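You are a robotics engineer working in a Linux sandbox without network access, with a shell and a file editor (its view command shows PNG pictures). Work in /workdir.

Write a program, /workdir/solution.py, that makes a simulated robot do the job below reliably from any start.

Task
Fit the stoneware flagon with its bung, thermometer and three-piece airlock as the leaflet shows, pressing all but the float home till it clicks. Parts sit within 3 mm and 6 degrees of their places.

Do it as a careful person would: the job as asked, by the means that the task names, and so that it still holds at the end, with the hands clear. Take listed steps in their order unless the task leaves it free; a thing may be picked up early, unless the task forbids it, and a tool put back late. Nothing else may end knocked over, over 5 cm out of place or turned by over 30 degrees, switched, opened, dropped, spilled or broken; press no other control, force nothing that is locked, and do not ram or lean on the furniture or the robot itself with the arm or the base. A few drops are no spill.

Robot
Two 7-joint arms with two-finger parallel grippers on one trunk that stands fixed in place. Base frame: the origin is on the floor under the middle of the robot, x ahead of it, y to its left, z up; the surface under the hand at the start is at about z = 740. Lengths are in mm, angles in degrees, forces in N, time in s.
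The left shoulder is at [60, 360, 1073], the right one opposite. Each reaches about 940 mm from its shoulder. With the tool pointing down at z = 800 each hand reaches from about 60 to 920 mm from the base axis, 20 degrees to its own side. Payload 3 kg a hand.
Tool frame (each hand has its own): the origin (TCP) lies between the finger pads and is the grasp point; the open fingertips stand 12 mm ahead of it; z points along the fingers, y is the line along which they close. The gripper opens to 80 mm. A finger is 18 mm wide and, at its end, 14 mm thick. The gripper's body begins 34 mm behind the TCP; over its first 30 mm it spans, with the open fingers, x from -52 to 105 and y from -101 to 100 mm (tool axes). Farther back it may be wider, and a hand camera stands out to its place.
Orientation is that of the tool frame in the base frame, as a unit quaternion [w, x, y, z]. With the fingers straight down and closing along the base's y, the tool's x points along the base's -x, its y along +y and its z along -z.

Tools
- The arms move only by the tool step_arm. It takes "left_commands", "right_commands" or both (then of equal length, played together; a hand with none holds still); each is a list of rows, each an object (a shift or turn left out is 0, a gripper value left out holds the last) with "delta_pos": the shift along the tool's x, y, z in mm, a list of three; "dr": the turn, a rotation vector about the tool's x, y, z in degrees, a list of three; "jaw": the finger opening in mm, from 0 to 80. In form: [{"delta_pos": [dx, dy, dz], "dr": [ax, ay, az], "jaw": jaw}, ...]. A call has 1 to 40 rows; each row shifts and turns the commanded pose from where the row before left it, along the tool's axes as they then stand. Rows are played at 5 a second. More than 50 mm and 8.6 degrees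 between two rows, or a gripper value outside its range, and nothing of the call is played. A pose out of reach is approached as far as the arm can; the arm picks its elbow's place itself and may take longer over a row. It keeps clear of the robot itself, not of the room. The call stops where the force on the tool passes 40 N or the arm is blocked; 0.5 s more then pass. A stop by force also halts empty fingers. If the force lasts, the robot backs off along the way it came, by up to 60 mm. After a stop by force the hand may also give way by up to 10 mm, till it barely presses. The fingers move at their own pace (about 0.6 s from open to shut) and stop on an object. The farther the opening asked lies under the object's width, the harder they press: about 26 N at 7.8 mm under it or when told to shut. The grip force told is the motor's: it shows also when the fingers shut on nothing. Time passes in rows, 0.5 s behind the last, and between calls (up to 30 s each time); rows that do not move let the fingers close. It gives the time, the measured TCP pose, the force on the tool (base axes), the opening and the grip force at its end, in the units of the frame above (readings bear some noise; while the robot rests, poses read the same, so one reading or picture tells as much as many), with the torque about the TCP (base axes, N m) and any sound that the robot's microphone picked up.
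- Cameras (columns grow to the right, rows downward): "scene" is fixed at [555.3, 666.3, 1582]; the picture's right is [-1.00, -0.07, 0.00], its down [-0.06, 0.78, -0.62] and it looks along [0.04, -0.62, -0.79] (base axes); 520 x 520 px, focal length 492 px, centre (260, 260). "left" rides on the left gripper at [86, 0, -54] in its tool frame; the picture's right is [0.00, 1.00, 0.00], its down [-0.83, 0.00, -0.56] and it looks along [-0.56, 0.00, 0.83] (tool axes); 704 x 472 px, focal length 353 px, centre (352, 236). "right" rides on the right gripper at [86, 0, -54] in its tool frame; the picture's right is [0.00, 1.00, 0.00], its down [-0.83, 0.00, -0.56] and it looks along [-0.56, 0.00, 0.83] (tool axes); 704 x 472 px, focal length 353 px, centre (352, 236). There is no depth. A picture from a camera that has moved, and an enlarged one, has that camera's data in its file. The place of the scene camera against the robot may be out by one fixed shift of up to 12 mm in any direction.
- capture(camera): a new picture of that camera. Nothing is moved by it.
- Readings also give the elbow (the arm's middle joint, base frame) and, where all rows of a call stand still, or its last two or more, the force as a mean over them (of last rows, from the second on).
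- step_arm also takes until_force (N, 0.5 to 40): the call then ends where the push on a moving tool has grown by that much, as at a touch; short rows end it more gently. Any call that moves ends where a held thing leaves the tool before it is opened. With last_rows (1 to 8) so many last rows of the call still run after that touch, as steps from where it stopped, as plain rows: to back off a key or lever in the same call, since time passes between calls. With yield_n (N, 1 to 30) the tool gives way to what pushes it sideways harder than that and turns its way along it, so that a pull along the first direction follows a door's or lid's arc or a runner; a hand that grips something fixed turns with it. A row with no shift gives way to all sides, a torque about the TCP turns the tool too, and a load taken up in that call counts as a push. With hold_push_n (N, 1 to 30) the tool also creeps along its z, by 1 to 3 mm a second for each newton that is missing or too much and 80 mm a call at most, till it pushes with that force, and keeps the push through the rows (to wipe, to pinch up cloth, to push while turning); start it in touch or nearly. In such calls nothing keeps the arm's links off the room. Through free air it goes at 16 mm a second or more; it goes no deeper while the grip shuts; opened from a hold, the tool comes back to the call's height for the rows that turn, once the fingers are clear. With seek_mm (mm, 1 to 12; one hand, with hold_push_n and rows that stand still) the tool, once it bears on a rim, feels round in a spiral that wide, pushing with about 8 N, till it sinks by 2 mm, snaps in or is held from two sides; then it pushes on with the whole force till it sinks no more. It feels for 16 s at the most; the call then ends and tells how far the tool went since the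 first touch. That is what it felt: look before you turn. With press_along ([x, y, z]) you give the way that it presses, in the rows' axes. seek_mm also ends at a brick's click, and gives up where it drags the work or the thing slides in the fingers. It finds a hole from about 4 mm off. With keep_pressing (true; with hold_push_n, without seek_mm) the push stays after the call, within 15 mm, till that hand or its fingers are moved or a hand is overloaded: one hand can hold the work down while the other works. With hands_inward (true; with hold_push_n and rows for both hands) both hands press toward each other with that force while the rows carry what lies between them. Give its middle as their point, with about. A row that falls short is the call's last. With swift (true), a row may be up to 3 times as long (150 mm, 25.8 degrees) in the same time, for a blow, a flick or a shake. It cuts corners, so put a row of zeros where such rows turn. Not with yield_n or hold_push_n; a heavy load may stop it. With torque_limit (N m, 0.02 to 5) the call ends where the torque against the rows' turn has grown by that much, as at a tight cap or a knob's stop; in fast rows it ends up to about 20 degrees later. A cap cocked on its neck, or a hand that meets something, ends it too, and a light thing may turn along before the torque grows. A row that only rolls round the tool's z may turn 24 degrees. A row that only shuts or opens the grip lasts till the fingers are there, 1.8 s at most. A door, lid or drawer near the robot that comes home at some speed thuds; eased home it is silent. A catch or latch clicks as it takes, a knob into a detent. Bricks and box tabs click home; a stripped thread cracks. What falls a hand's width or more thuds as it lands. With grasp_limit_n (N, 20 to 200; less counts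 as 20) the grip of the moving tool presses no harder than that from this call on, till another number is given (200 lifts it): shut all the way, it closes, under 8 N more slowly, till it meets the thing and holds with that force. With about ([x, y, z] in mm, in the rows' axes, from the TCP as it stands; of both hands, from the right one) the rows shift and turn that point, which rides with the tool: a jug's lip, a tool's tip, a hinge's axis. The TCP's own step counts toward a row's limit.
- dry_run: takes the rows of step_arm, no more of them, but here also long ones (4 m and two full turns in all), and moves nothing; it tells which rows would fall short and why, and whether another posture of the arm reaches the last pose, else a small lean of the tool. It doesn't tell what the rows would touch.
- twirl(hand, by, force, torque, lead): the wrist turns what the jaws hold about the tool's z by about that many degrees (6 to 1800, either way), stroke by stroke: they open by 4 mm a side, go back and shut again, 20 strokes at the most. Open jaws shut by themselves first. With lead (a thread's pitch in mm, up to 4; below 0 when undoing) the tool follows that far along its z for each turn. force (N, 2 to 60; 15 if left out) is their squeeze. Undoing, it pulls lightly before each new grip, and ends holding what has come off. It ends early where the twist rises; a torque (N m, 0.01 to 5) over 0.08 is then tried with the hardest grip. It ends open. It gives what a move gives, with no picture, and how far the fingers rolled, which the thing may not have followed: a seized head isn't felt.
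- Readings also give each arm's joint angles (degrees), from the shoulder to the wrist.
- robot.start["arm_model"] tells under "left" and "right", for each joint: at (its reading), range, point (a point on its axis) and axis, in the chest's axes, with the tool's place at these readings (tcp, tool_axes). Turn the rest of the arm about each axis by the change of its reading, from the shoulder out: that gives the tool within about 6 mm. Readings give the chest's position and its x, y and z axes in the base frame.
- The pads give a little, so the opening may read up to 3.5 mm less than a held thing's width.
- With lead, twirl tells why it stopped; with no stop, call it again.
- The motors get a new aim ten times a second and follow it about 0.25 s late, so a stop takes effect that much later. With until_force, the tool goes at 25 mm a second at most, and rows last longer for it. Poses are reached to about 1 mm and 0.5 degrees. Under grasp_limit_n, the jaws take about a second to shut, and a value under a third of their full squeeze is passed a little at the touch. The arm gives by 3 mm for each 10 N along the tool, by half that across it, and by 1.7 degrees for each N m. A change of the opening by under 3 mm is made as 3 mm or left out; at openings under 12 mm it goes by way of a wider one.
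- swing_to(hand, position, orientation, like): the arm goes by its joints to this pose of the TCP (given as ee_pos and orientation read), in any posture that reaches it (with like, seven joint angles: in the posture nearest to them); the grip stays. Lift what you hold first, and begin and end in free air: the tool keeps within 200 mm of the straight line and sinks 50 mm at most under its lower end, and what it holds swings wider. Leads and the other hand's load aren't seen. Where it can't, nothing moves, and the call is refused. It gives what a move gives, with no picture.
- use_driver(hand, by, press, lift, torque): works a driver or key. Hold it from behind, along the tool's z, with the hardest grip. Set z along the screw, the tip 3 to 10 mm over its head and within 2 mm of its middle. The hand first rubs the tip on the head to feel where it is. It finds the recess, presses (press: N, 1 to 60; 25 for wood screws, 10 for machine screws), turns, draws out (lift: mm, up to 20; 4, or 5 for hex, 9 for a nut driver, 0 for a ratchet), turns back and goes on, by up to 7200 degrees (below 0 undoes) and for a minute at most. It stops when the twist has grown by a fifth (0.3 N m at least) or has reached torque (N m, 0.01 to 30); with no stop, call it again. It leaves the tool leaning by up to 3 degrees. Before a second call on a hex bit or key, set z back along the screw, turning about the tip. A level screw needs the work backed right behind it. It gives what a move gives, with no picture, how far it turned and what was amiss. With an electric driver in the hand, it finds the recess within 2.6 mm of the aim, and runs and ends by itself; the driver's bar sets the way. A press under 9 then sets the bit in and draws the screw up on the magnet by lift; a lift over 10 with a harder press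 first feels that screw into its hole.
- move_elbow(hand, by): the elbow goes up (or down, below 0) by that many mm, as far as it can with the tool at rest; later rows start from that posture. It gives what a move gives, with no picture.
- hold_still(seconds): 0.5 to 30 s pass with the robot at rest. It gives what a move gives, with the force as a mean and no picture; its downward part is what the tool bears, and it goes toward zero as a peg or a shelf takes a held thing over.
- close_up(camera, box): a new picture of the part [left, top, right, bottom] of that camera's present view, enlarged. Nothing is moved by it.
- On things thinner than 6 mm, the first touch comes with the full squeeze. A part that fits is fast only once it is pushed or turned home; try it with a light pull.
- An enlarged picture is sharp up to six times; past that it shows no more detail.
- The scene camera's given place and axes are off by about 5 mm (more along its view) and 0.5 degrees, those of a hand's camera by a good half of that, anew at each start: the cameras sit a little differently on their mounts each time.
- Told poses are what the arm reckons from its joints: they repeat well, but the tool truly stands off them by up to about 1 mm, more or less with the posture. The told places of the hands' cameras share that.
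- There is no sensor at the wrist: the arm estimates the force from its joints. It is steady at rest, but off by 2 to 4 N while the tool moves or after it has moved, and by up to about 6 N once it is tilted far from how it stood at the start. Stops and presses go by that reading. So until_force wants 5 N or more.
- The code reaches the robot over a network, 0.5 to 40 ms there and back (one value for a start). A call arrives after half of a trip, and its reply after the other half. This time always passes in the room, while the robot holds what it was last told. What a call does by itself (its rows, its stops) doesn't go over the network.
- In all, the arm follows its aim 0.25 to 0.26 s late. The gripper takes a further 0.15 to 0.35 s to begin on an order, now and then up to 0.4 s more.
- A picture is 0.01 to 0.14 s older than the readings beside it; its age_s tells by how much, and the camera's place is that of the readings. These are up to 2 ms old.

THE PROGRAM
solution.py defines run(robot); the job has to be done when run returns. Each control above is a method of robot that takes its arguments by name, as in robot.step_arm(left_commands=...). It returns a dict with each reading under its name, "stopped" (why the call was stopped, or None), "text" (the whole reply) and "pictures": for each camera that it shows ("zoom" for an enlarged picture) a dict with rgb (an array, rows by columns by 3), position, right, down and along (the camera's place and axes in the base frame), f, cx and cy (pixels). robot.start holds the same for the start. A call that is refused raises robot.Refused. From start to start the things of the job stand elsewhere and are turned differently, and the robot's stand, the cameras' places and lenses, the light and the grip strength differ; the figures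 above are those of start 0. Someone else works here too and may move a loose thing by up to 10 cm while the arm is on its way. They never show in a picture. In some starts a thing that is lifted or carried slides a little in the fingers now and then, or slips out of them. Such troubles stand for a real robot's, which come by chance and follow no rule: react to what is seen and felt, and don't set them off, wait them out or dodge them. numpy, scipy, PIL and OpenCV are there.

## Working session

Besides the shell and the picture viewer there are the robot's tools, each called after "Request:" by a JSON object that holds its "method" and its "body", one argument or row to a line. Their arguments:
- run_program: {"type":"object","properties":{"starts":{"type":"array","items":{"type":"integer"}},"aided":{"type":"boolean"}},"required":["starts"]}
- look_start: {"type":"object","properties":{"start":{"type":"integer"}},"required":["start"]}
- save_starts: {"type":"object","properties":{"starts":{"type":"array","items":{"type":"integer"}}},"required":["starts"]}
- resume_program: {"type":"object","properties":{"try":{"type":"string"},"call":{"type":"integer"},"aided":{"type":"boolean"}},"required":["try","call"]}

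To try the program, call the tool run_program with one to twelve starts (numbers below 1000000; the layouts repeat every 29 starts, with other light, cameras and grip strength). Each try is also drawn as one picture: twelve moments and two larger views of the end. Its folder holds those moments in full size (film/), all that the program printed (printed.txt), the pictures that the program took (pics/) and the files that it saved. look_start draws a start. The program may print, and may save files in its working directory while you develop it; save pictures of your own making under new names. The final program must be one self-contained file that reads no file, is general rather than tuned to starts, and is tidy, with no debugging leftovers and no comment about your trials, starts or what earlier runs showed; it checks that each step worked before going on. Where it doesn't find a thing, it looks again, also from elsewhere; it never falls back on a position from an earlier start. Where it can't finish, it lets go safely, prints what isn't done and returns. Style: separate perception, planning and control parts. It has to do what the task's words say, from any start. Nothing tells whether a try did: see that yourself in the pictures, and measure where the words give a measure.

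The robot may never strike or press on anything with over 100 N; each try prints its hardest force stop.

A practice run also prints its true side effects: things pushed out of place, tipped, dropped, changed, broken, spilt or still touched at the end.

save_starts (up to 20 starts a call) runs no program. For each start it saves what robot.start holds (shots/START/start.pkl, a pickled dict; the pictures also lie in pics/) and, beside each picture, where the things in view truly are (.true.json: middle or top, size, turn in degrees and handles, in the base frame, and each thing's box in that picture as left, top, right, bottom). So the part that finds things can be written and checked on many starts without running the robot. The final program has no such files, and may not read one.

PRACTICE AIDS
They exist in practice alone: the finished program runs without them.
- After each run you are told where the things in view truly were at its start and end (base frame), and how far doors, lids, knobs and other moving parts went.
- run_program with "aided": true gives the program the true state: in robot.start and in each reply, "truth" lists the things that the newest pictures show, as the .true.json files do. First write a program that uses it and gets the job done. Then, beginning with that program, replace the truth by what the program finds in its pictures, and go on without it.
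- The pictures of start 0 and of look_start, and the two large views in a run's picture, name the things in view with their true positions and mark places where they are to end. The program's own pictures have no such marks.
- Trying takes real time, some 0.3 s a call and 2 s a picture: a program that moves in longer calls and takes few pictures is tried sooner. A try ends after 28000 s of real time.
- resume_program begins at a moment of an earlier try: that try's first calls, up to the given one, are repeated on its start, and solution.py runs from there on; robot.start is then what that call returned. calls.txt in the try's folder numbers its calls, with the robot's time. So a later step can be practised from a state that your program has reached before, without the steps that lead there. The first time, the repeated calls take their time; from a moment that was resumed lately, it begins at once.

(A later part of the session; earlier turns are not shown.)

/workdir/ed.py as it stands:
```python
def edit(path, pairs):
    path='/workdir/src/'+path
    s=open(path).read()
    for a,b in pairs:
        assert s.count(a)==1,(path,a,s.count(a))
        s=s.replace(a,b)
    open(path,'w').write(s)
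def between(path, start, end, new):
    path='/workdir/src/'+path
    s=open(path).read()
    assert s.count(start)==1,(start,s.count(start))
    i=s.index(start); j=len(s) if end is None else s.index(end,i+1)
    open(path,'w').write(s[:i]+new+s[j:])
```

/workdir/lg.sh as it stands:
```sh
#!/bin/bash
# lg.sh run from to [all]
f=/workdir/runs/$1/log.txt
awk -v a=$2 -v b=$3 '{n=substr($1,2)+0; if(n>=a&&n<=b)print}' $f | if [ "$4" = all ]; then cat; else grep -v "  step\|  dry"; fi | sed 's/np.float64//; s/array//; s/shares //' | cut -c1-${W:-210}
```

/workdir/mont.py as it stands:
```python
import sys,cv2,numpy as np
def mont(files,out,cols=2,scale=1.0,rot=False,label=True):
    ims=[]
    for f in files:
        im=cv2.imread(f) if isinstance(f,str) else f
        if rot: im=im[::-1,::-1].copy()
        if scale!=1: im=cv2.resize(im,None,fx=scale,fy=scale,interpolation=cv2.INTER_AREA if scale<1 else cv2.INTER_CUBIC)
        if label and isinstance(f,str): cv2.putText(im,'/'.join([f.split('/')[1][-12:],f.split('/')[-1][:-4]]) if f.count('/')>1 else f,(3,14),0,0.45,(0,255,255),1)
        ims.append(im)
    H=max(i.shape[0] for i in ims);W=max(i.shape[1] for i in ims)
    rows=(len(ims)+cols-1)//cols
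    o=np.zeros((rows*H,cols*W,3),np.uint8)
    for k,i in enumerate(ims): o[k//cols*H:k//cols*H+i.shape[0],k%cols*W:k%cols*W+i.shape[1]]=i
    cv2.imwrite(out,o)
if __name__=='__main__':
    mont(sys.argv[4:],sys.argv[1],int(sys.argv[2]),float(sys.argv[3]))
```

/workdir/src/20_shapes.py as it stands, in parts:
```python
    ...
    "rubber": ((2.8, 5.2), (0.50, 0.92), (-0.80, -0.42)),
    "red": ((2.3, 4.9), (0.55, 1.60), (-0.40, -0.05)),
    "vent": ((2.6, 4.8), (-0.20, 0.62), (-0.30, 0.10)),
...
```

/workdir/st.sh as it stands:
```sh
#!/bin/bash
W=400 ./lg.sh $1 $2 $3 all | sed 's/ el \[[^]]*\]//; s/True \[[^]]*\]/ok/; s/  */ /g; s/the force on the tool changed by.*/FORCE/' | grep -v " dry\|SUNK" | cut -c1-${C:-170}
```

```bash
cd /workdir && python3 - <<'E'
from ed import *
edit('20_shapes.py',[('"red": ((2.3, 4.9), (0.55, 1.60)','"red": ((2.3, 4.9), (0.30, 1.60)')])
E
./st.sh 030_start16 245 390 | grep -v "move_elbow\|PLAN p" | cut -c1-150
```

```text
[245 t311] step l 1 [743. 171.6 752.9] F [-1.8 -2.3 1. ] w 57.7 J [ 9 54 8 85 -10 42 -39] 
[246 t314] step l 3 [743.1 171.6 752.9] F [-1.8 -1.9 3. ] w 37.1 J [ 9 54 8 85 -10 42 -39] 
[247 t315] step l 3 [743.1 171.5 782.2] F [-0.2 -1.8 1.9] w 37.1 J [ 8 51 9 86 -10 44 -39] 
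[248 t315] measure_hold cap ok n 469 [742.8 171.6 775. ] ERR [-0.2 -0.4 -0. ] tilt 0.4/0 pad [-0.2 0.2 10.7] tip [ 0.2 -0.2 13.7] tilt 0.3 roll 0.3
[250 t318] step l 9 [744.1 171.9 950.6] F [-1.3 -1.7 -0.5] w 37.1 J [ 7 36 11 86 -7 60 -40] 
[251 t319] step l 18 [734.2 159.4 955.6] F [-1.8 -2.2 1. ] w 27.3 J [ 8 34 11 87 -8 59 -40] ['heard: thud', 'stopped in row 4 (left hand): the held th
[251 t319] PRINT cap: the left hand did not arrive (stopped in row 4 (left hand): the held thing left the tool; the commanded pose is now the measured
[251 t319] ATTEMPT cap
[253 t323] step l 17 [ 540. -92. 1070.6] F [-1.1 0.6 1. ] w 0.0 J [ 24 21 22 92 -8 69 -26] 
[253 t323] PRINT cap: the cap slipped out of the fingers
[253 t323] ATTEMPT cap
[255 t327] step l 16 [ 431.1 219.8 1101.4] F [-1.5 -3.2 -0.6] w 0.0 J [ 9 -28 10 142 5 66 16] 
[257 t327] search cap ok n 361 [729.1 162.5 753.9] ERR [-3.9 0.5 7.9] tilt 90.4/180 
[258 t330] step l 10 [ 378.7 471. 1101. ] F [-1.3 -2.1 -0.2] w 0.0 J [ -5 -41 -12 151 -8 70 -11] 
[259 t332] step l 3 [ 378.9 470.2 1100.8] F [-1.8 0. 0.8] w 80.0 J [ -5 -41 -12 151 -8 70 -11] 
[261 t337] step l 17 [685.2 132.9 949.7] F [-0.9 -0.5 1.3] w 80.0 J [ 11 23 12 110 -41 39 82] 
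[262 t341] step l 4 [685. 131.4 869.9] F [-2.7 -0.1 3.1] w 80.0 J [ 14 31 8 109 -48 32 91] 
[264 t343] step l 3 [685. 131.5 870.1] F [-2.7 -0.2 3.1] w 58.0 J [ 14 31 8 110 -48 32 91] 
[266 t343] confirm cap ok n 363 [734.2 162.6 746.5] ERR [1.2 0.6 0.5] tilt 180.0/180 
[267 t345] step l 4 [684.9 131.9 953.8] F [ 0.1 -1.4 0.6] w 58.0 J [ 12 23 11 110 -41 39 82] 
[268 t346] step l 3 [733. 161.6 953.8] F [-0.7 -1.6 1.1] w 58.0 J [ 15 27 5 105 -53 35 90] 
[269 t354] step l 8 [732.6 162.5 761.6] F [ 0.4 -2.2 3.3] w 58.0 J [ 20 49 -3 97 -69 25 110] 
[270 t354] confirm cap ok n 362 [733.1 162.3 746.4] ERR [0.1 0.3 0.4] tilt 180.0/180 
[271 t355] step l 1 [732.4 161.2 759.5] F [0.4 0.5 0.9] w 58.0 J [ 20 49 -3 97 -69 25 110] 
[272 t357] step l 3 [732.4 161.2 759.5] F [0.3 0.6 1.1] w 36.5 J [ 20 49 -3 97 -69 25 110] 
[273 t358] step l 3 [732.3 161.5 789.3] F [-1. -1.8 0.8] w 36.5 J [ 20 45 -2 99 -67 26 108] 
[274 t358] measure_hold cap ok n 326 [736.9 164.8 775.6] ERR [ 2.9 2.8 -1.4] tilt 178.7/180 pad [-3.6 0.8 -4.9] tip [-0.3 0.5 9.1] tilt 146.0 roll -0.
[275 t358] PLAN set_down_held ('left',) ((6.7), 'left', ([500. , 120. , 766.1, 31.4, 55. ]), 'theta', 146, 'short', 0.0) 0.8s
[276 t361] step l 10 [732.3 162.1 967.2] F [-1.1 -3.3 -0.8] w 36.5 J [ 16 25 4 106 -52 36 89] 
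[277 t364] step l 12 [499.7 120. 968.5] F [-0.3 -0.4 2.2] w 36.5 J [ 14 0 15 135 0 45 90] 
[278 t367] step l 12 [500.1 120.3 968.3] F [-2.2 -2.7 2.4] w 36.5 J [ 3 11 10 126 53 74 43] 
[279 t369] step l 7 [500.1 120.1 967.3] F [-2.2 -2.8 2.2] w 36.5 J [ 2 23 14 109 32 91 36] 
[280 t370] step l 2 [500. 120. 961.2] F [-2.5 -3.2 1.1] w 36.5 J [ 2 23 14 109 32 90 35] 
[281 t377] step l 9 [500.2 120.5 791.4] F [-3.4 -1.7 1.7] w 36.5 J [ 4 42 12 107 30 76 28] 
[282 t380] step l 10 [499.8 120.7 764.1] F [-1. -0.6 1.9] w 36.5 J [ 5 46 12 105 30 74 27] 
[283 t381] step l 3 [499.9 120.7 764.1] F [-1. -0.7 1.8] w 47.6 J [ 5 46 12 105 30 74 27] 
[284 t384] step l 9 [499. 120.8 883.5] F [-1.8 -1.5 -0.7] w 47.6 J [ 3 31 13 110 31 83 32] 
[285 t385] step l 3 [499. 120.8 883.5] F [-1.6 -1.7 -0.7] w 79.5 J [ 3 31 13 110 31 83 32] 
[287 t385] search cap ok n 362 [470.6 94.7 746.5] ERR [0.6 0.7 0.5] tilt 180.0/180 
[287 t385] ATTEMPT cap
[288 t387] step l 4 [498.6 120.4 951.7] F [-0.9 -1.4 0.6] w 79.5 J [ 2 24 14 110 32 90 35] 
[289 t389] step l 7 [499. 121.9 952.1] F [-2.1 -1.4 0. ] w 79.5 J [ 0 13 12 127 54 72 41] 
[290 t392] step l 12 [499.4 120. 951.9] F [-1. -1.3 0.7] w 79.5 J [ 13 2 16 136 -1 43 90] 
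[291 t396] step l 15 [ 379.3 470.4 1099.3] F [-1.2 -1. 0.1] w 79.5 J [ 2 -42 -18 150 -13 70 -7] 
[295 t403] step l 15 [565.9 148.7 951.9] F [-0.2 -0.3 0.1] w 79.5 J [ 2 10 21 126 -5 46 93] 
[296 t406] step l 12 [566.2 150.4 952.1] F [-2. -2. -0.4] w 79.5 J [-17 21 26 118 48 68 47] 
[297 t408] step l 9 [566.2 150.7 952.2] F [-0.3 -3.8 1.1] w 79.5 J [-12 36 27 94 21 94 40] 
[298 t414] step l 6 [566.5 149.8 826.3] F [-0.5 -1.7 1. ] w 79.5 J [-9 49 24 92 18 85 36] 
[300 t416] step l 3 [566.6 150. 826.5] F [-2. -2.1 0.8] w 57.7 J [-5 48 20 92 20 86 34] 
[302 t416] confirm cap ok n 362 [471.4 94.7 746.5] ERR [1.4 0.7 0.5] tilt 180.0/180 
[303 t418] step l 6 [566. 149.9 952.5] F [-1.1 -0.7 0.2] w 57.7 J [-7 35 21 93 24 96 38] 
[304 t419] step l 5 [473.8 94.9 951.6] F [-0.6 -0.8 0.5] w 57.7 J [ -5 23 25 113 30 86 38] 
[305 t428] step l 8 [474.1 95.9 760.4] F [-0.1 -2.9 0.8] w 57.7 J [ 0 46 20 110 26 69 30] 
[306 t428] confirm cap ok n 326 [469.8 94.6 746.4] ERR [-0.2 0.6 0.4] tilt 180.0/180 
[307 t429] step l 1 [472.3 96.1 756.7] F [-1.3 -2.9 1.7] w 57.7 J [ 0 46 20 110 26 68 30] 
[308 t430] step l 3 [472.3 96.1 756.7] F [-1.1 -2.8 1.7] w 36.8 J [ 0 46 20 110 26 68 30] 
[309 t431] step l 3 [471.5 96. 786.4] F [-0.3 -2.3 1.4] w 36.8 J [ -1 42 21 112 27 70 31] 
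[310 t431] measure_hold cap ok n 298 [468.5 94.5 777.9] ERR [-0.5 -0.5 1.9] tilt 167.8/180 pad [ 0.4 -0.5 -0.3] tip [-0.6 0.3 2.8] tilt -137.3 roll -0
[311 t431] PLAN set_down_held ('left',) ((10.1), 'left', ([500. , 120. , 764.6, -88.6, -35. ]), 'theta', -137, 'short', 0.0) 0.7s
[312 t434] step l 9 [472.3 95.6 962.7] F [-2.1 -2.4 -2.6] w 36.8 J [ -4 22 24 114 31 87 38] 
[313 t436] step l 7 [471.3 96.1 961.9] F [-1.7 -3.2 0.1] w 36.8 J [ -7 11 23 129 52 71 43] 
[314 t439] step l 12 [471.3 96.2 961.1] F [-0.8 -1. 0.9] w 36.5 J [ 4 -1 29 138 1 43 89] 
[315 t446] step l 30 [500.1 119.3 961.8] F [-1.1 -1.1 1. ] w 36.5 J [ 21 -1 2 141 56 39 -111] 
[316 t453] step l 9 [498.9 120.7 789.8] F [-1.7 -0.7 0.8] w 36.5 J [ 19 24 6 134 82 29 -141] 
[317 t456] step l 10 [500.6 119.2 762.8] F [-1.4 -2.3 1.7] w 36.5 J [ 19 29 6 132 85 28 -145] 
[318 t457] step l 3 [500.6 119.2 762.7] F [-1.6 -2. 2. ] w 47.6 J [ 19 29 6 132 85 28 -145] 
[319 t459] step l 9 [500.8 119.9 881.9] F [-2.4 -2.8 -0.5] w 47.6 J [ 20 10 4 140 68 33 -124] 
[320 t461] step l 3 [500.8 119.9 881.9] F [-2.2 -2.5 -0.2] w 79.5 J [ 20 10 4 140 68 33 -124] 
[322 t461] search cap ok n 362 [491.8 80.4 746.5] ERR [-0.2 0.4 0.5] tilt 180.0/180 
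[322 t461] ATTEMPT cap
[323 t463] step l 4 [500.5 120.1 954. ] F [-2.1 -2.2 -1. ] w 79.5 J [ 20 0 3 141 57 38 -112] 
[324 t467] step l 20 [ 381. 471.3 1098.7] F [ 1.8 -2.4 1.7] w 79.5 J [-29 -40 9 151 6 68 -25] 
[326 t472] step l 15 [519.4 185.5 952.9] F [-0.8 -0.5 0.9] w 79.5 J [-39 1 60 137 0 42 90] 
[327 t475] step l 12 [519.8 187.7 951.9] F [-3.6 -2.8 2. ] w 79.5 J [-54 21 60 130 40 62 49] 
[328 t476] step l 3 [520.1 187.4 951.8] F [ 0.7 -2.4 -0.7] w 79.5 J [-55 18 62 133 46 58 49] 
[329 t482] step l 6 [520.1 186.9 826.8] F [-0.9 -2.7 1.9] w 79.5 J [-44 38 49 131 38 43 44] 
[332 t486] step l 3 [520.3 187.1 826.8] F [-2.1 -3.4 0.6] w 57.4 J [-15 28 21 129 58 56 32] 
[334 t486] confirm cap ok n 363 [493. 81.5 746.4] ERR [1. 1.5 0.4] tilt 180.0/180 
[335 t488] step l 6 [520.4 187.4 952.7] F [-1.7 -2.9 -1.6] w 57.4 J [-17 10 21 132 56 67 43] 
[336 t489] step l 5 [492.6 83.4 951.8] F [-1.4 -0.9 0.6] w 57.4 J [ -9 9 28 134 66 58 45] 
[337 t498] step l 8 [494.3 84.8 760.4] F [-0.2 -2.6 2.1] w 57.4 J [ -5 39 24 126 69 43 27] 
[338 t498] confirm cap ok n 326 [492.2 80.4 746.4] ERR [0.2 0.4 0.4] tilt 180.0/180 
[339 t498] step l 1 [493.1 82.8 757.3] F [-1. -1. 1.7] w 57.4 J [ -5 39 24 126 69 43 27] 
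[340 t500] step l 3 [493. 82.7 757.1] F [-1.2 -1.3 2.2] w 37.1 J [ -5 39 24 126 69 43 26] 
[341 t501] step l 3 [493.1 83.2 786.9] F [-0.7 -3.5 -0.7] w 37.1 J [ -6 34 25 128 69 45 29] 
[342 t501] measure_hold cap ok n 339 [492.8 81.6 778.4] ERR [-0.2 0.6 2.4] tilt 170.3/180 pad [ 0.1 0.3 -0.3] tip [-0.1 -0.1 3.4] tilt -115.6 roll 0.0
[343 t501] PLAN set_down_held ('left',) ((5.8), 'left', ([560. , 120. , 762.9, -85.6, -25.6]), 'theta', -116, 'short', 0.0) 0.6s
[344 t504] step l 9 [492.8 83.3 962.6] F [-1.6 -2.3 0.1] w 37.1 J [ -8 8 27 134 65 59 47] 
[345 t505] step l 5 [493.8 83.6 961.3] F [-1. -1.5 0.2] w 37.1 J [ -8 15 26 125 50 70 46] 
[346 t508] step l 12 [493. 82.7 962.6] F [-1.8 1.2 2. ] w 36.8 J [ 6 3 26 133 -2 44 92] 
[347 t515] step l 29 [559.9 120.1 961.5] F [-1.2 -0.7 0.2] w 36.8 J [ -8 7 30 131 34 36 -91] 
[348 t516] step l 2 [559.7 119.9 958.1] F [-1.5 -2.4 0.2] w 36.8 J [ -8 8 30 132 35 34 -92] 
[349 t523] step l 9 [559.3 119.6 787.2] F [-1.1 -1.1 1.6] w 36.8 J [ -8 34 32 130 31 12 -98] 
[350 t525] step l 9 [560.2 120.1 762.8] F [-1.7 -1.4 5.8] w 36.8 J [ -8 38 31 128 30 10 -99] 
[351 t527] step l 3 [560.3 120.2 761.7] F [-1.3 -1.5 2.6] w 47.6 J [ -8 38 32 128 30 10 -99] 
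[352 t529] step l 9 [560.3 121.1 880.9] F [ 0.4 -2.2 -0.3] w 47.6 J [-12 19 35 132 32 24 -93] 
[353 t530] step l 3 [561.1 120.6 881.1] F [-0.2 -2. 0.8] w 79.8 J [-12 19 35 132 31 24 -93] 
[355 t530] search cap ok n 362 [556.1 84.2 746.5] ERR [-0.9 0.2 0.5] tilt 180.0/180 
[355 t530] ATTEMPT cap
[356 t532] step l 4 [560.8 120.5 952. ] F [-1.3 -1.7 1.3] w 79.8 J [-14 9 36 132 33 34 -90] 
[357 t536] step l 19 [ 381.5 471.1 1099.1] F [ 0.3 -1.7 1.8] w 79.8 J [-43 -42 20 150 14 70 -32] 
[360 t543] step l 16 [623.2 150.2 952.8] F [-1.4 -0.8 1.2] w 79.8 J [-27 26 50 114 -25 52 106] 
[361 t546] step l 12 [622.6 151. 952.8] F [-1.8 -2.6 0.2] w 79.8 J [-51 54 69 110 6 56 76] 
[362 t548] step l 9 [651.9 140. 951.2] F [-2.3 -2.2 1.3] w 79.8 J [-22 68 60 63 -8 105 60] 
[363 t554] step l 6 [651.5 139.2 826.5] F [-0.9 -0.5 1.2] w 79.8 J [-19 77 54 61 -13 98 54] 
[365 t557] step l 3 [651.6 139.3 826.6] F [-0.4 -1.4 1.6] w 57.7 J [-19 76 53 61 -12 98 54] 
[367 t557] confirm cap ok n 362 [557.7 84.7 746.5] ERR [0.7 0.7 0.5] tilt 180.0/180 
[368 t559] step l 6 [652.5 139.5 952.1] F [-0.9 -0.9 0. ] w 57.7 J [-22 67 58 62 -7 105 60] 
[369 t560] step l 5 [559.2 86.3 952.1] F [-2.2 -2.5 2.8] w 57.7 J [-32 58 64 93 -3 87 63] 
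[370 t569] step l 8 [560.3 85.9 760.5] F [-2. -1.7 2. ] w 57.7 J [-24 73 52 87 -11 77 56] 
[371 t569] confirm cap ok n 326 [556.7 84.5 746.4] ERR [-0.3 0.5 0.4] tilt 180.0/180 
[372 t570] step l 1 [559.3 85.2 756.6] F [-1.8 -0.9 0.9] w 57.7 J [-23 74 52 87 -12 77 56] 
[373 t572] step l 3 [559.2 85.1 756.4] F [-1.3 -0.6 1. ] w 36.8 J [-23 74 52 87 -12 77 56] 
[374 t573] step l 3 [558.8 85.2 787.2] F [-1.1 -1.9 -1. ] w 36.8 J [-25 70 53 90 -10 78 56] 
[375 t573] measure_hold cap ok n 298 [556. 83.5 778.8] ERR [-1. -0.5 1.8] tilt 167.7/180 pad [-0.6 0. -0.2] tip [-0.6 -0.1 2.8] tilt -137.4 roll 0.1
[376 t573] PLAN set_down_held ('left',) ((10.1), 'left', ([500. , 120. , 764.3, -88.6, -35. ]), 'theta', -137, 'short', 0.0) 0.8s
[377 t576] step l 9 [558.6 85.3 961.2] F [-0.4 -1.9 0.2] w 36.8 J [-32 56 64 93 -2 88 63] 
[378 t578] step l 8 [559.3 85.6 961.2] F [-1.5 -2.6 0.4] w 36.8 J [-48 48 71 117 11 55 74] 
[379 t581] step l 12 [558.9 85. 961.4] F [-1.6 -1.1 0.3] w 36.8 J [-23 19 54 120 -20 50 104] 
[380 t588] step l 31 [499.5 119.1 961.9] F [-1.2 -2.1 1.1] w 36.8 J [-71 53 88 143 -41 30 -43] 
[381 t588] step l 2 [500.3 120.3 958.6] F [-0.9 -1. 1.6] w 36.8 J [-71 53 87 143 -41 29 -43] 
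[382 t596] step l 9 [499.9 120.5 789.9] F [-1.1 -3.3 2.9] w 36.8 J [-47 57 54 138 -54 9 -43] 
[383 t598] step l 10 [500.9 120. 762.4] F [-1.7 -3.1 1.6] w 36.8 J [-43 58 49 136 -56 7 -43] 
[384 t600] step l 3 [500.9 120. 762.4] F [-1.7 -3.1 1.6] w 47.6 J [-43 58 49 136 -56 7 -43] 
[385 t602] step l 9 [500.5 120.3 881.9] F [-0.9 -0.9 0.7] w 47.6 J [-61 53 72 142 -48 20 -43] 
[386 t604] step l 3 [500.1 120. 881.8] F [-1.7 -1.4 0.4] w 79.8 J [-61 53 72 142 -48 20 -43] 
[388 t604] search cap ok n 362 [502.9 109.2 758.7] ERR [-0.1 -0.8 -0.3] tilt 89.6/90 
[388 t604] ATTEMPT cap
[389 t605] step l 4 [499.8 119.7 954.1] F [-1.3 -1.3 -0.1] w 79.8 J [-70 53 86 143 -42 29 -43] 
[390 t610] step l 20 [ 382.2 470.9 1100. ] F [ 0. -0.2 1.7] w 79.8 J [-141 58 135 147 -38 84 16] 
```

```bash
cd /workdir && ./st.sh 030_start8 84 118 | grep -v "move_elbow" | cut -c1-170; echo; ./st.sh 030_start19 35 48 | grep -v "move_elbow" | cut -c1-170; ./lg.sh 030_start19 205 240 | grep measure; ./st.sh 030_start11 138 156 | grep -v "move_elbow" | cut -c1-170
```

```text
[85 t104] step r 3 [ 747.1 -256.5 923.4] F [-0.9 2. 1.5] w 32.2 J [ 10 30 -4 103 37 38 -82] 
[87 t104] confirm thermometer False [0.16] n 124 [ 774.7 -210.4 800.8] ERR [ 5.7 -6.4 0.8] tilt 2.7/2 
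[87 t104] forget thermometer
[88 t104] search thermometer ok n 122 [ 769.1 -203.1 800.6] ERR [0.1 0.9 0.6] tilt 2.5/2 
[89 t104] confirm thermometer ok n 122 [ 768.9 -203.5 801. ] ERR [-0.1 0.5 1. ] tilt 2.6/2 
[90 t106] step r 3 [ 768.9 -206.3 902. ] F [0.4 0.2 1.3] w 32.2 J [ 12 36 -3 97 42 35 -82] 
[91 t109] step r 3 [ 769.3 -206.6 841.8] F [ 0.2 -1. 2.5] w 32.2 J [ 10 42 0 96 44 31 -86] 
[92 t109] confirm thermometer ok n 119 [ 769. -203. 799.7] ERR [-0. 1. -0.3] tilt 2.3/2 
[93 t110] step r 1 [ 769.1 -205.2 837.8] F [1.9 0.6 1.8] w 32.2 J [ 10 43 0 96 44 30 -86] 
[94 t112] step r 3 [ 769. -205. 838.] F [2.1 0.2 1.8] w 11.8 J [ 11 43 0 96 44 30 -86] 
[95 t113] step r 4 [ 768.6 -204.7 883.3] F [0.5 1.1 1.2] w 0.0 J [ 11 38 -1 97 42 33 -83] ['stopped in row 4 (right hand): the held thing left the tool; the commanded pos
[95 t113] PRINT thermometer: the thermometer slipped out of the fingers
[95 t113] ATTEMPT thermometer
[96 t114] step r 2 [ 768.5 -204.8 901.6] F [0.1 0.5 1. ] w 0.0 J [ 12 36 -2 97 41 35 -81] 
[97 t118] step r 19 [ 380.5 -469.9 1100.8] F [ 1.5 1. -0.2] w 0.0 J [ -1 -41 -15 150 -11 70 -9] 
[99 t121] step l 10 [ 430.4 219.7 1099.5] F [ 1.1 0.7 -0.1] w 79.8 J [ 2 -29 17 142 9 66 13] 
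[101 t121] search thermometer ok n 125 [ 774.3 -204.2 801. ] ERR [ 6.3 -0.2 1. ] tilt 3.0/3 
[102 t124] step l 10 [ 378.7 470.3 1100.2] F [ 0.4 -2.2 1.7] w 79.8 J [-11 -40 -8 151 -5 69 -14] 
[103 t126] step r 3 [ 380.9 -469.9 1100.7] F [-2.5 3.3 1. ] w 80.1 J [ -1 -41 -15 150 -11 70 -9] 
[104 t126] PLAN pick_to_fit ('thermometer', False) ((1.9), 'right', ([ 771.3, -203.3, 839.1, -30. , -28. ]), 'theta', -25, 'short', 0) 1.2s
[105 t131] step r 18 [ 721.3 -173.3 923.1] F [-0.2 0. 1.5] w 80.1 J [ 17 28 0 107 -35 33 75] 
[107 t133] step r 3 [ 721.3 -173.6 923.2] F [-0.2 0.1 1.3] w 32.2 J [ 17 28 0 107 -35 33 75] 
[109 t133] confirm thermometer ok n 124 [ 767.7 -202.1 800.6] ERR [-0.3 1.9 0.6] tilt 3.5/3 
[110 t135] step r 3 [ 764.6 -200.9 923.9] F [-0.4 0.3 -1.1] w 32.2 J [ 16 33 -2 100 -36 32 73] 
[111 t136] step r 2 [ 764.5 -200.8 902. ] F [-1.8 2. 3.2] w 32.2 J [ 17 35 -3 100 -38 30 76] 
[112 t139] step r 4 [ 764.2 -200.8 840.6] F [-1.9 1.2 2.9] w 32.2 J [ 18 41 -6 99 -40 25 79] 
[113 t139] confirm thermometer ok n 119 [ 767.9 -202.7 799.6] ERR [-0.1 1.3 -0.4] tilt 2.3/3 
[114 t139] step r 1 [ 765.4 -202.3 838.6] F [-0.6 -0.1 4.7] w 32.2 J [ 18 42 -6 98 -40 25 79] 
[115 t141] step r 3 [ 765.5 -202.3 838.4] F [-0.5 0.1 4.7] w 11.8 J [ 18 42 -6 98 -40 25 79] 
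[116 t142] step r 4 [ 764.8 -201.9 883.1] F [ 0.2 -0.5 -0.4] w 0.0 J [ 18 37 -4 100 -38 28 76] ['stopped in row 4 (right hand): the held thing left the tool; the commande
[116 t142] PRINT thermometer: the thermometer slipped out of the fingers
[116 t142] ATTEMPT thermometer
[118 t143] step r 2 [ 764.7 -202.3 901.5] F [-1.2 -0.7 2.6] w 0.0 J [ 17 35 -4 100 -37 30 74] 

[35 t40] step r 3 [562.2 -76.8 890.7] F [-1.1 -3.2 1.3] w 77.0 J [ 20 20 10 122 -6 39 -12] 
[37 t40] confirm bung ok n 246 [561.3 -72.6 755. ] ERR [ 0.3 0.4 -0. ] tilt 0.0/0 
[38 t41] step r 2 [560.6 -73.2 890.9] F [-0.8 -2.3 0.2] w 77.0 J [ 20 20 10 121 -5 40 -11] 
[39 t42] step r 2 [562.2 -71.9 885. ] F [ 0.2 -1.2 3.3] w 77.0 J [ 20 21 10 121 -6 39 -12] 
[40 t47] step r 5 [562.1 -71.6 781. ] F [0.8 0.7 3.6] w 77.0 J [ 22 34 7 120 -9 27 -8] ["stopped in row 5 (right hand): FORCE
[40 t47] PRINT bung: the right hand did not arrive (stopped in row 5 (right hand): FORCE
[40 t47] ATTEMPT bung
[41 t49] step r 5 [561.3 -73.7 883.5] F [-0.8 -0.3 -0.4] w 77.0 J [ 19 21 11 121 -5 39 -12] 
[42 t53] step r 18 [ 380.2 -470. 1100.4] F [1. 0.6 0.9] w 77.0 J [ -8 -40 -10 150 -7 69 -13] 
[42 t53] PLAN hole_line_for_cup () [ 1. -0.3 -0. ] 0.5s
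[43 t53] PLAN pick_to_fit ('bung', False) ((2.1), 'right', ([561.3, -72.6, 770.5, 0. , 0. ]), 'theta', 0, 'short', 0) 1.1s
[44 t58] step r 18 [559.3 -73. 889.4] F [-1.3 -3. 2.1] w 77.0 J [ 15 20 15 122 -9 39 36] 
[46 t60] step r 3 [559.3 -73.3 889.5] F [-1.3 -3. 2.1] w 77.0 J [ 15 20 15 122 -9 39 36] 
[47 t60] GONE bung ERR [-37.7 62.4 -0. ] tilt 0.0/0
[47 t60] forget bung
[48 t60] search bung ok n 297 [ 599.6 -134.1 755. ] ERR [0.6 0.9 0. ] tilt 0.0/0 
[208 t259] measure_hold float True [0.99, 0.99, 0.99, 0.99, 0.99, 0.99, 0.98, 0.71] n 137 [584.5 189.6 788.9] ERR [-0.5 -0.4  0.9] tilt 1.3/0 pad [-1.2  0.4 34.4] tip [ 0.7 -0.3 37.4] tilt 1.0 roll 0.1
[219 t268] measure_hold float True [0.49, 0.3, 0.29, 0.46, 0.55, 0.39, 0.47, 0.38] n 152 [ 734.9  -18.9 1052. ] ERR [ 0.9 -0.9 -1. ] tilt 15.2/1 pad [ 2.7 -2.5 35. ] tip [ 5.2  0.3 37.8] tilt -14.1 roll -2.7
[230 t273] measure_hold float True [0.97, 0.97, 0.97, 0.97, 0.97, 0.98, 0.97, 0.68] n 135 [ 698.8  -20.8 1058.7] ERR [-0.2  0.2  0.7] tilt 15.2/14 pad [-1.4  0.4 34. ] tip [ 0.7 -0.  37. ] tilt 1.3 roll 0.1
[239 t278] measure_hold float True [0.69, 0.26, 0.59, 0.37, 0.41, 0.45, 0.48, 0.48] n 191 [ 733.1  -17.8 1051.8] ERR [ 0.1  0.2 -0.2] tilt 3.0/2 pad [-0.5  0.  34.4] tip [ 1.5 -0.  37.4] tilt -1.8 roll -0.1
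[138 t167] step l 3 [ 418.4 -135.6 853.6] F [-0.1 -1.2 2. ] w 52.1 J [ 56 29 6 116 -73 48 -49] 
[140 t167] confirm cup ok n 312 [ 511.7 -116. 756.3] ERR [-0.3 0. 0.3] tilt 89.7/90 
[141 t169] step l 5 [ 417.6 -135.2 949.3] F [-0.8 -1.7 0.5] w 52.1 J [ 54 18 9 118 -65 52 -59] 
[142 t170] step l 4 [ 490.4 -121. 948.6] F [-1.5 -1.5 1.2] w 52.1 J [ 50 22 6 114 -67 48 -64] 
[143 t178] step l 8 [ 490. -122.9 776.3] F [ 0.9 -1.6 2.2] w 52.1 J [ 54 42 0 106 -79 41 -46] ["stopped in row 8 (left hand): FORCE
[143 t178] PRINT cup: the left hand did not arrive (stopped in row 8 (left hand): FORCE
[143 t178] ATTEMPT cup
[144 t180] step l 7 [ 487.8 -121.1 948.5] F [-0.7 -2.4 0.6] w 52.1 J [ 51 21 5 114 -67 47 -64] 
[145 t188] step l 35 [ 379.8 469.9 1100.1] F [ 0.1 -1.3 0.1] w 52.1 J [ 6 -43 -22 150 -15 71 -5] 
[147 t190] step l 3 [ 379.8 469.8 1099.9] F [-0.4 -1.3 0.5] w 80.0 J [ 0 -42 -17 151 -12 70 -8] 
[148 t190] PLAN pick_to_fit ('cup', False) ((1.9), 'left', ([ 492.1, -120.1, 759.3, 12.1, -15. ]), 'theta', 75, 'short', 0) 1.1s
[149 t196] step l 22 [ 476.7 -123.2 945.1] F [-0.6 0.2 2.4] w 80.0 J [ 26 24 28 110 -34 47 86] 
[150 t197] step l 2 [ 475.7 -122.8 947.9] F [-0.6 0. 1.1] w 80.0 J [ 26 23 28 111 -34 47 87] 
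[151 t200] step l 4 [ 475.4 -124.9 887.6] F [-0.6 -0.6 1.2] w 80.0 J [ 29 29 24 111 -39 42 91] 
[154 t204] step l 3 [ 475.5 -124.7 887.8] F [-0.5 -0.9 0.5] w 52.1 J [ 43 27 9 112 -29 38 85] 
[155 t204] GONE cup ERR [68.7 16. 0.3] tilt 89.7/90
[155 t204] forget cup
[156 t204] search cup ok n 181 [ 443.7 -130.8 755.8] ERR [ 0.7 1.2 -0.2] tilt 89.9/90 
```

```bash
cd /workdir && ./lg.sh 030_start19 240 256 | cut -c1-200; python3 mont.py v/m.png 3 0.8 $(ls runs/030_start19/o02[1-5]*_float.jpg | head -5) runs/030_start8/o0163_thermometer.jpg
```

```text
[242 t282] confirm flagon True [0.72] n 299 [708.7 -22.6 799. ] ERR [ 0.7 -0.6 -0. ] tilt 0.0/0 holes -19.9 true -20.0 ERR [ 0.7 -0.6 -0. ] tilt 0.0/0
[243 t282] measure_hold float True [0.9, 0.35, 0.47, 0.9, 0.48, 0.52, 0.42, 0.71] n 135 [696.8 -18.8 960.4] ERR [-0.2  0.2  0.4] tilt 3.1/1 pad [-1.5  0.1 33.9] tip [ 0.7 -0.2 36.9] tilt 1.4 roll 0.1
[247 t288] SUNK 24.1
[248 t289] forget float
[252 t295]   move_elbow l [29 56  0 31  1 94 29]
[253 t295]   move_elbow l [29 56  0 31  1 94 29]
[255 t297] find_at_seat float True [0.76] n 157 [697.6 -19.  900. ] ERR [-0.4 -1.  -0. ] tilt 2.1/0 off seat [ 0.2 -0.5 -0. ]
[255 t297] ATTEMPT cap
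```

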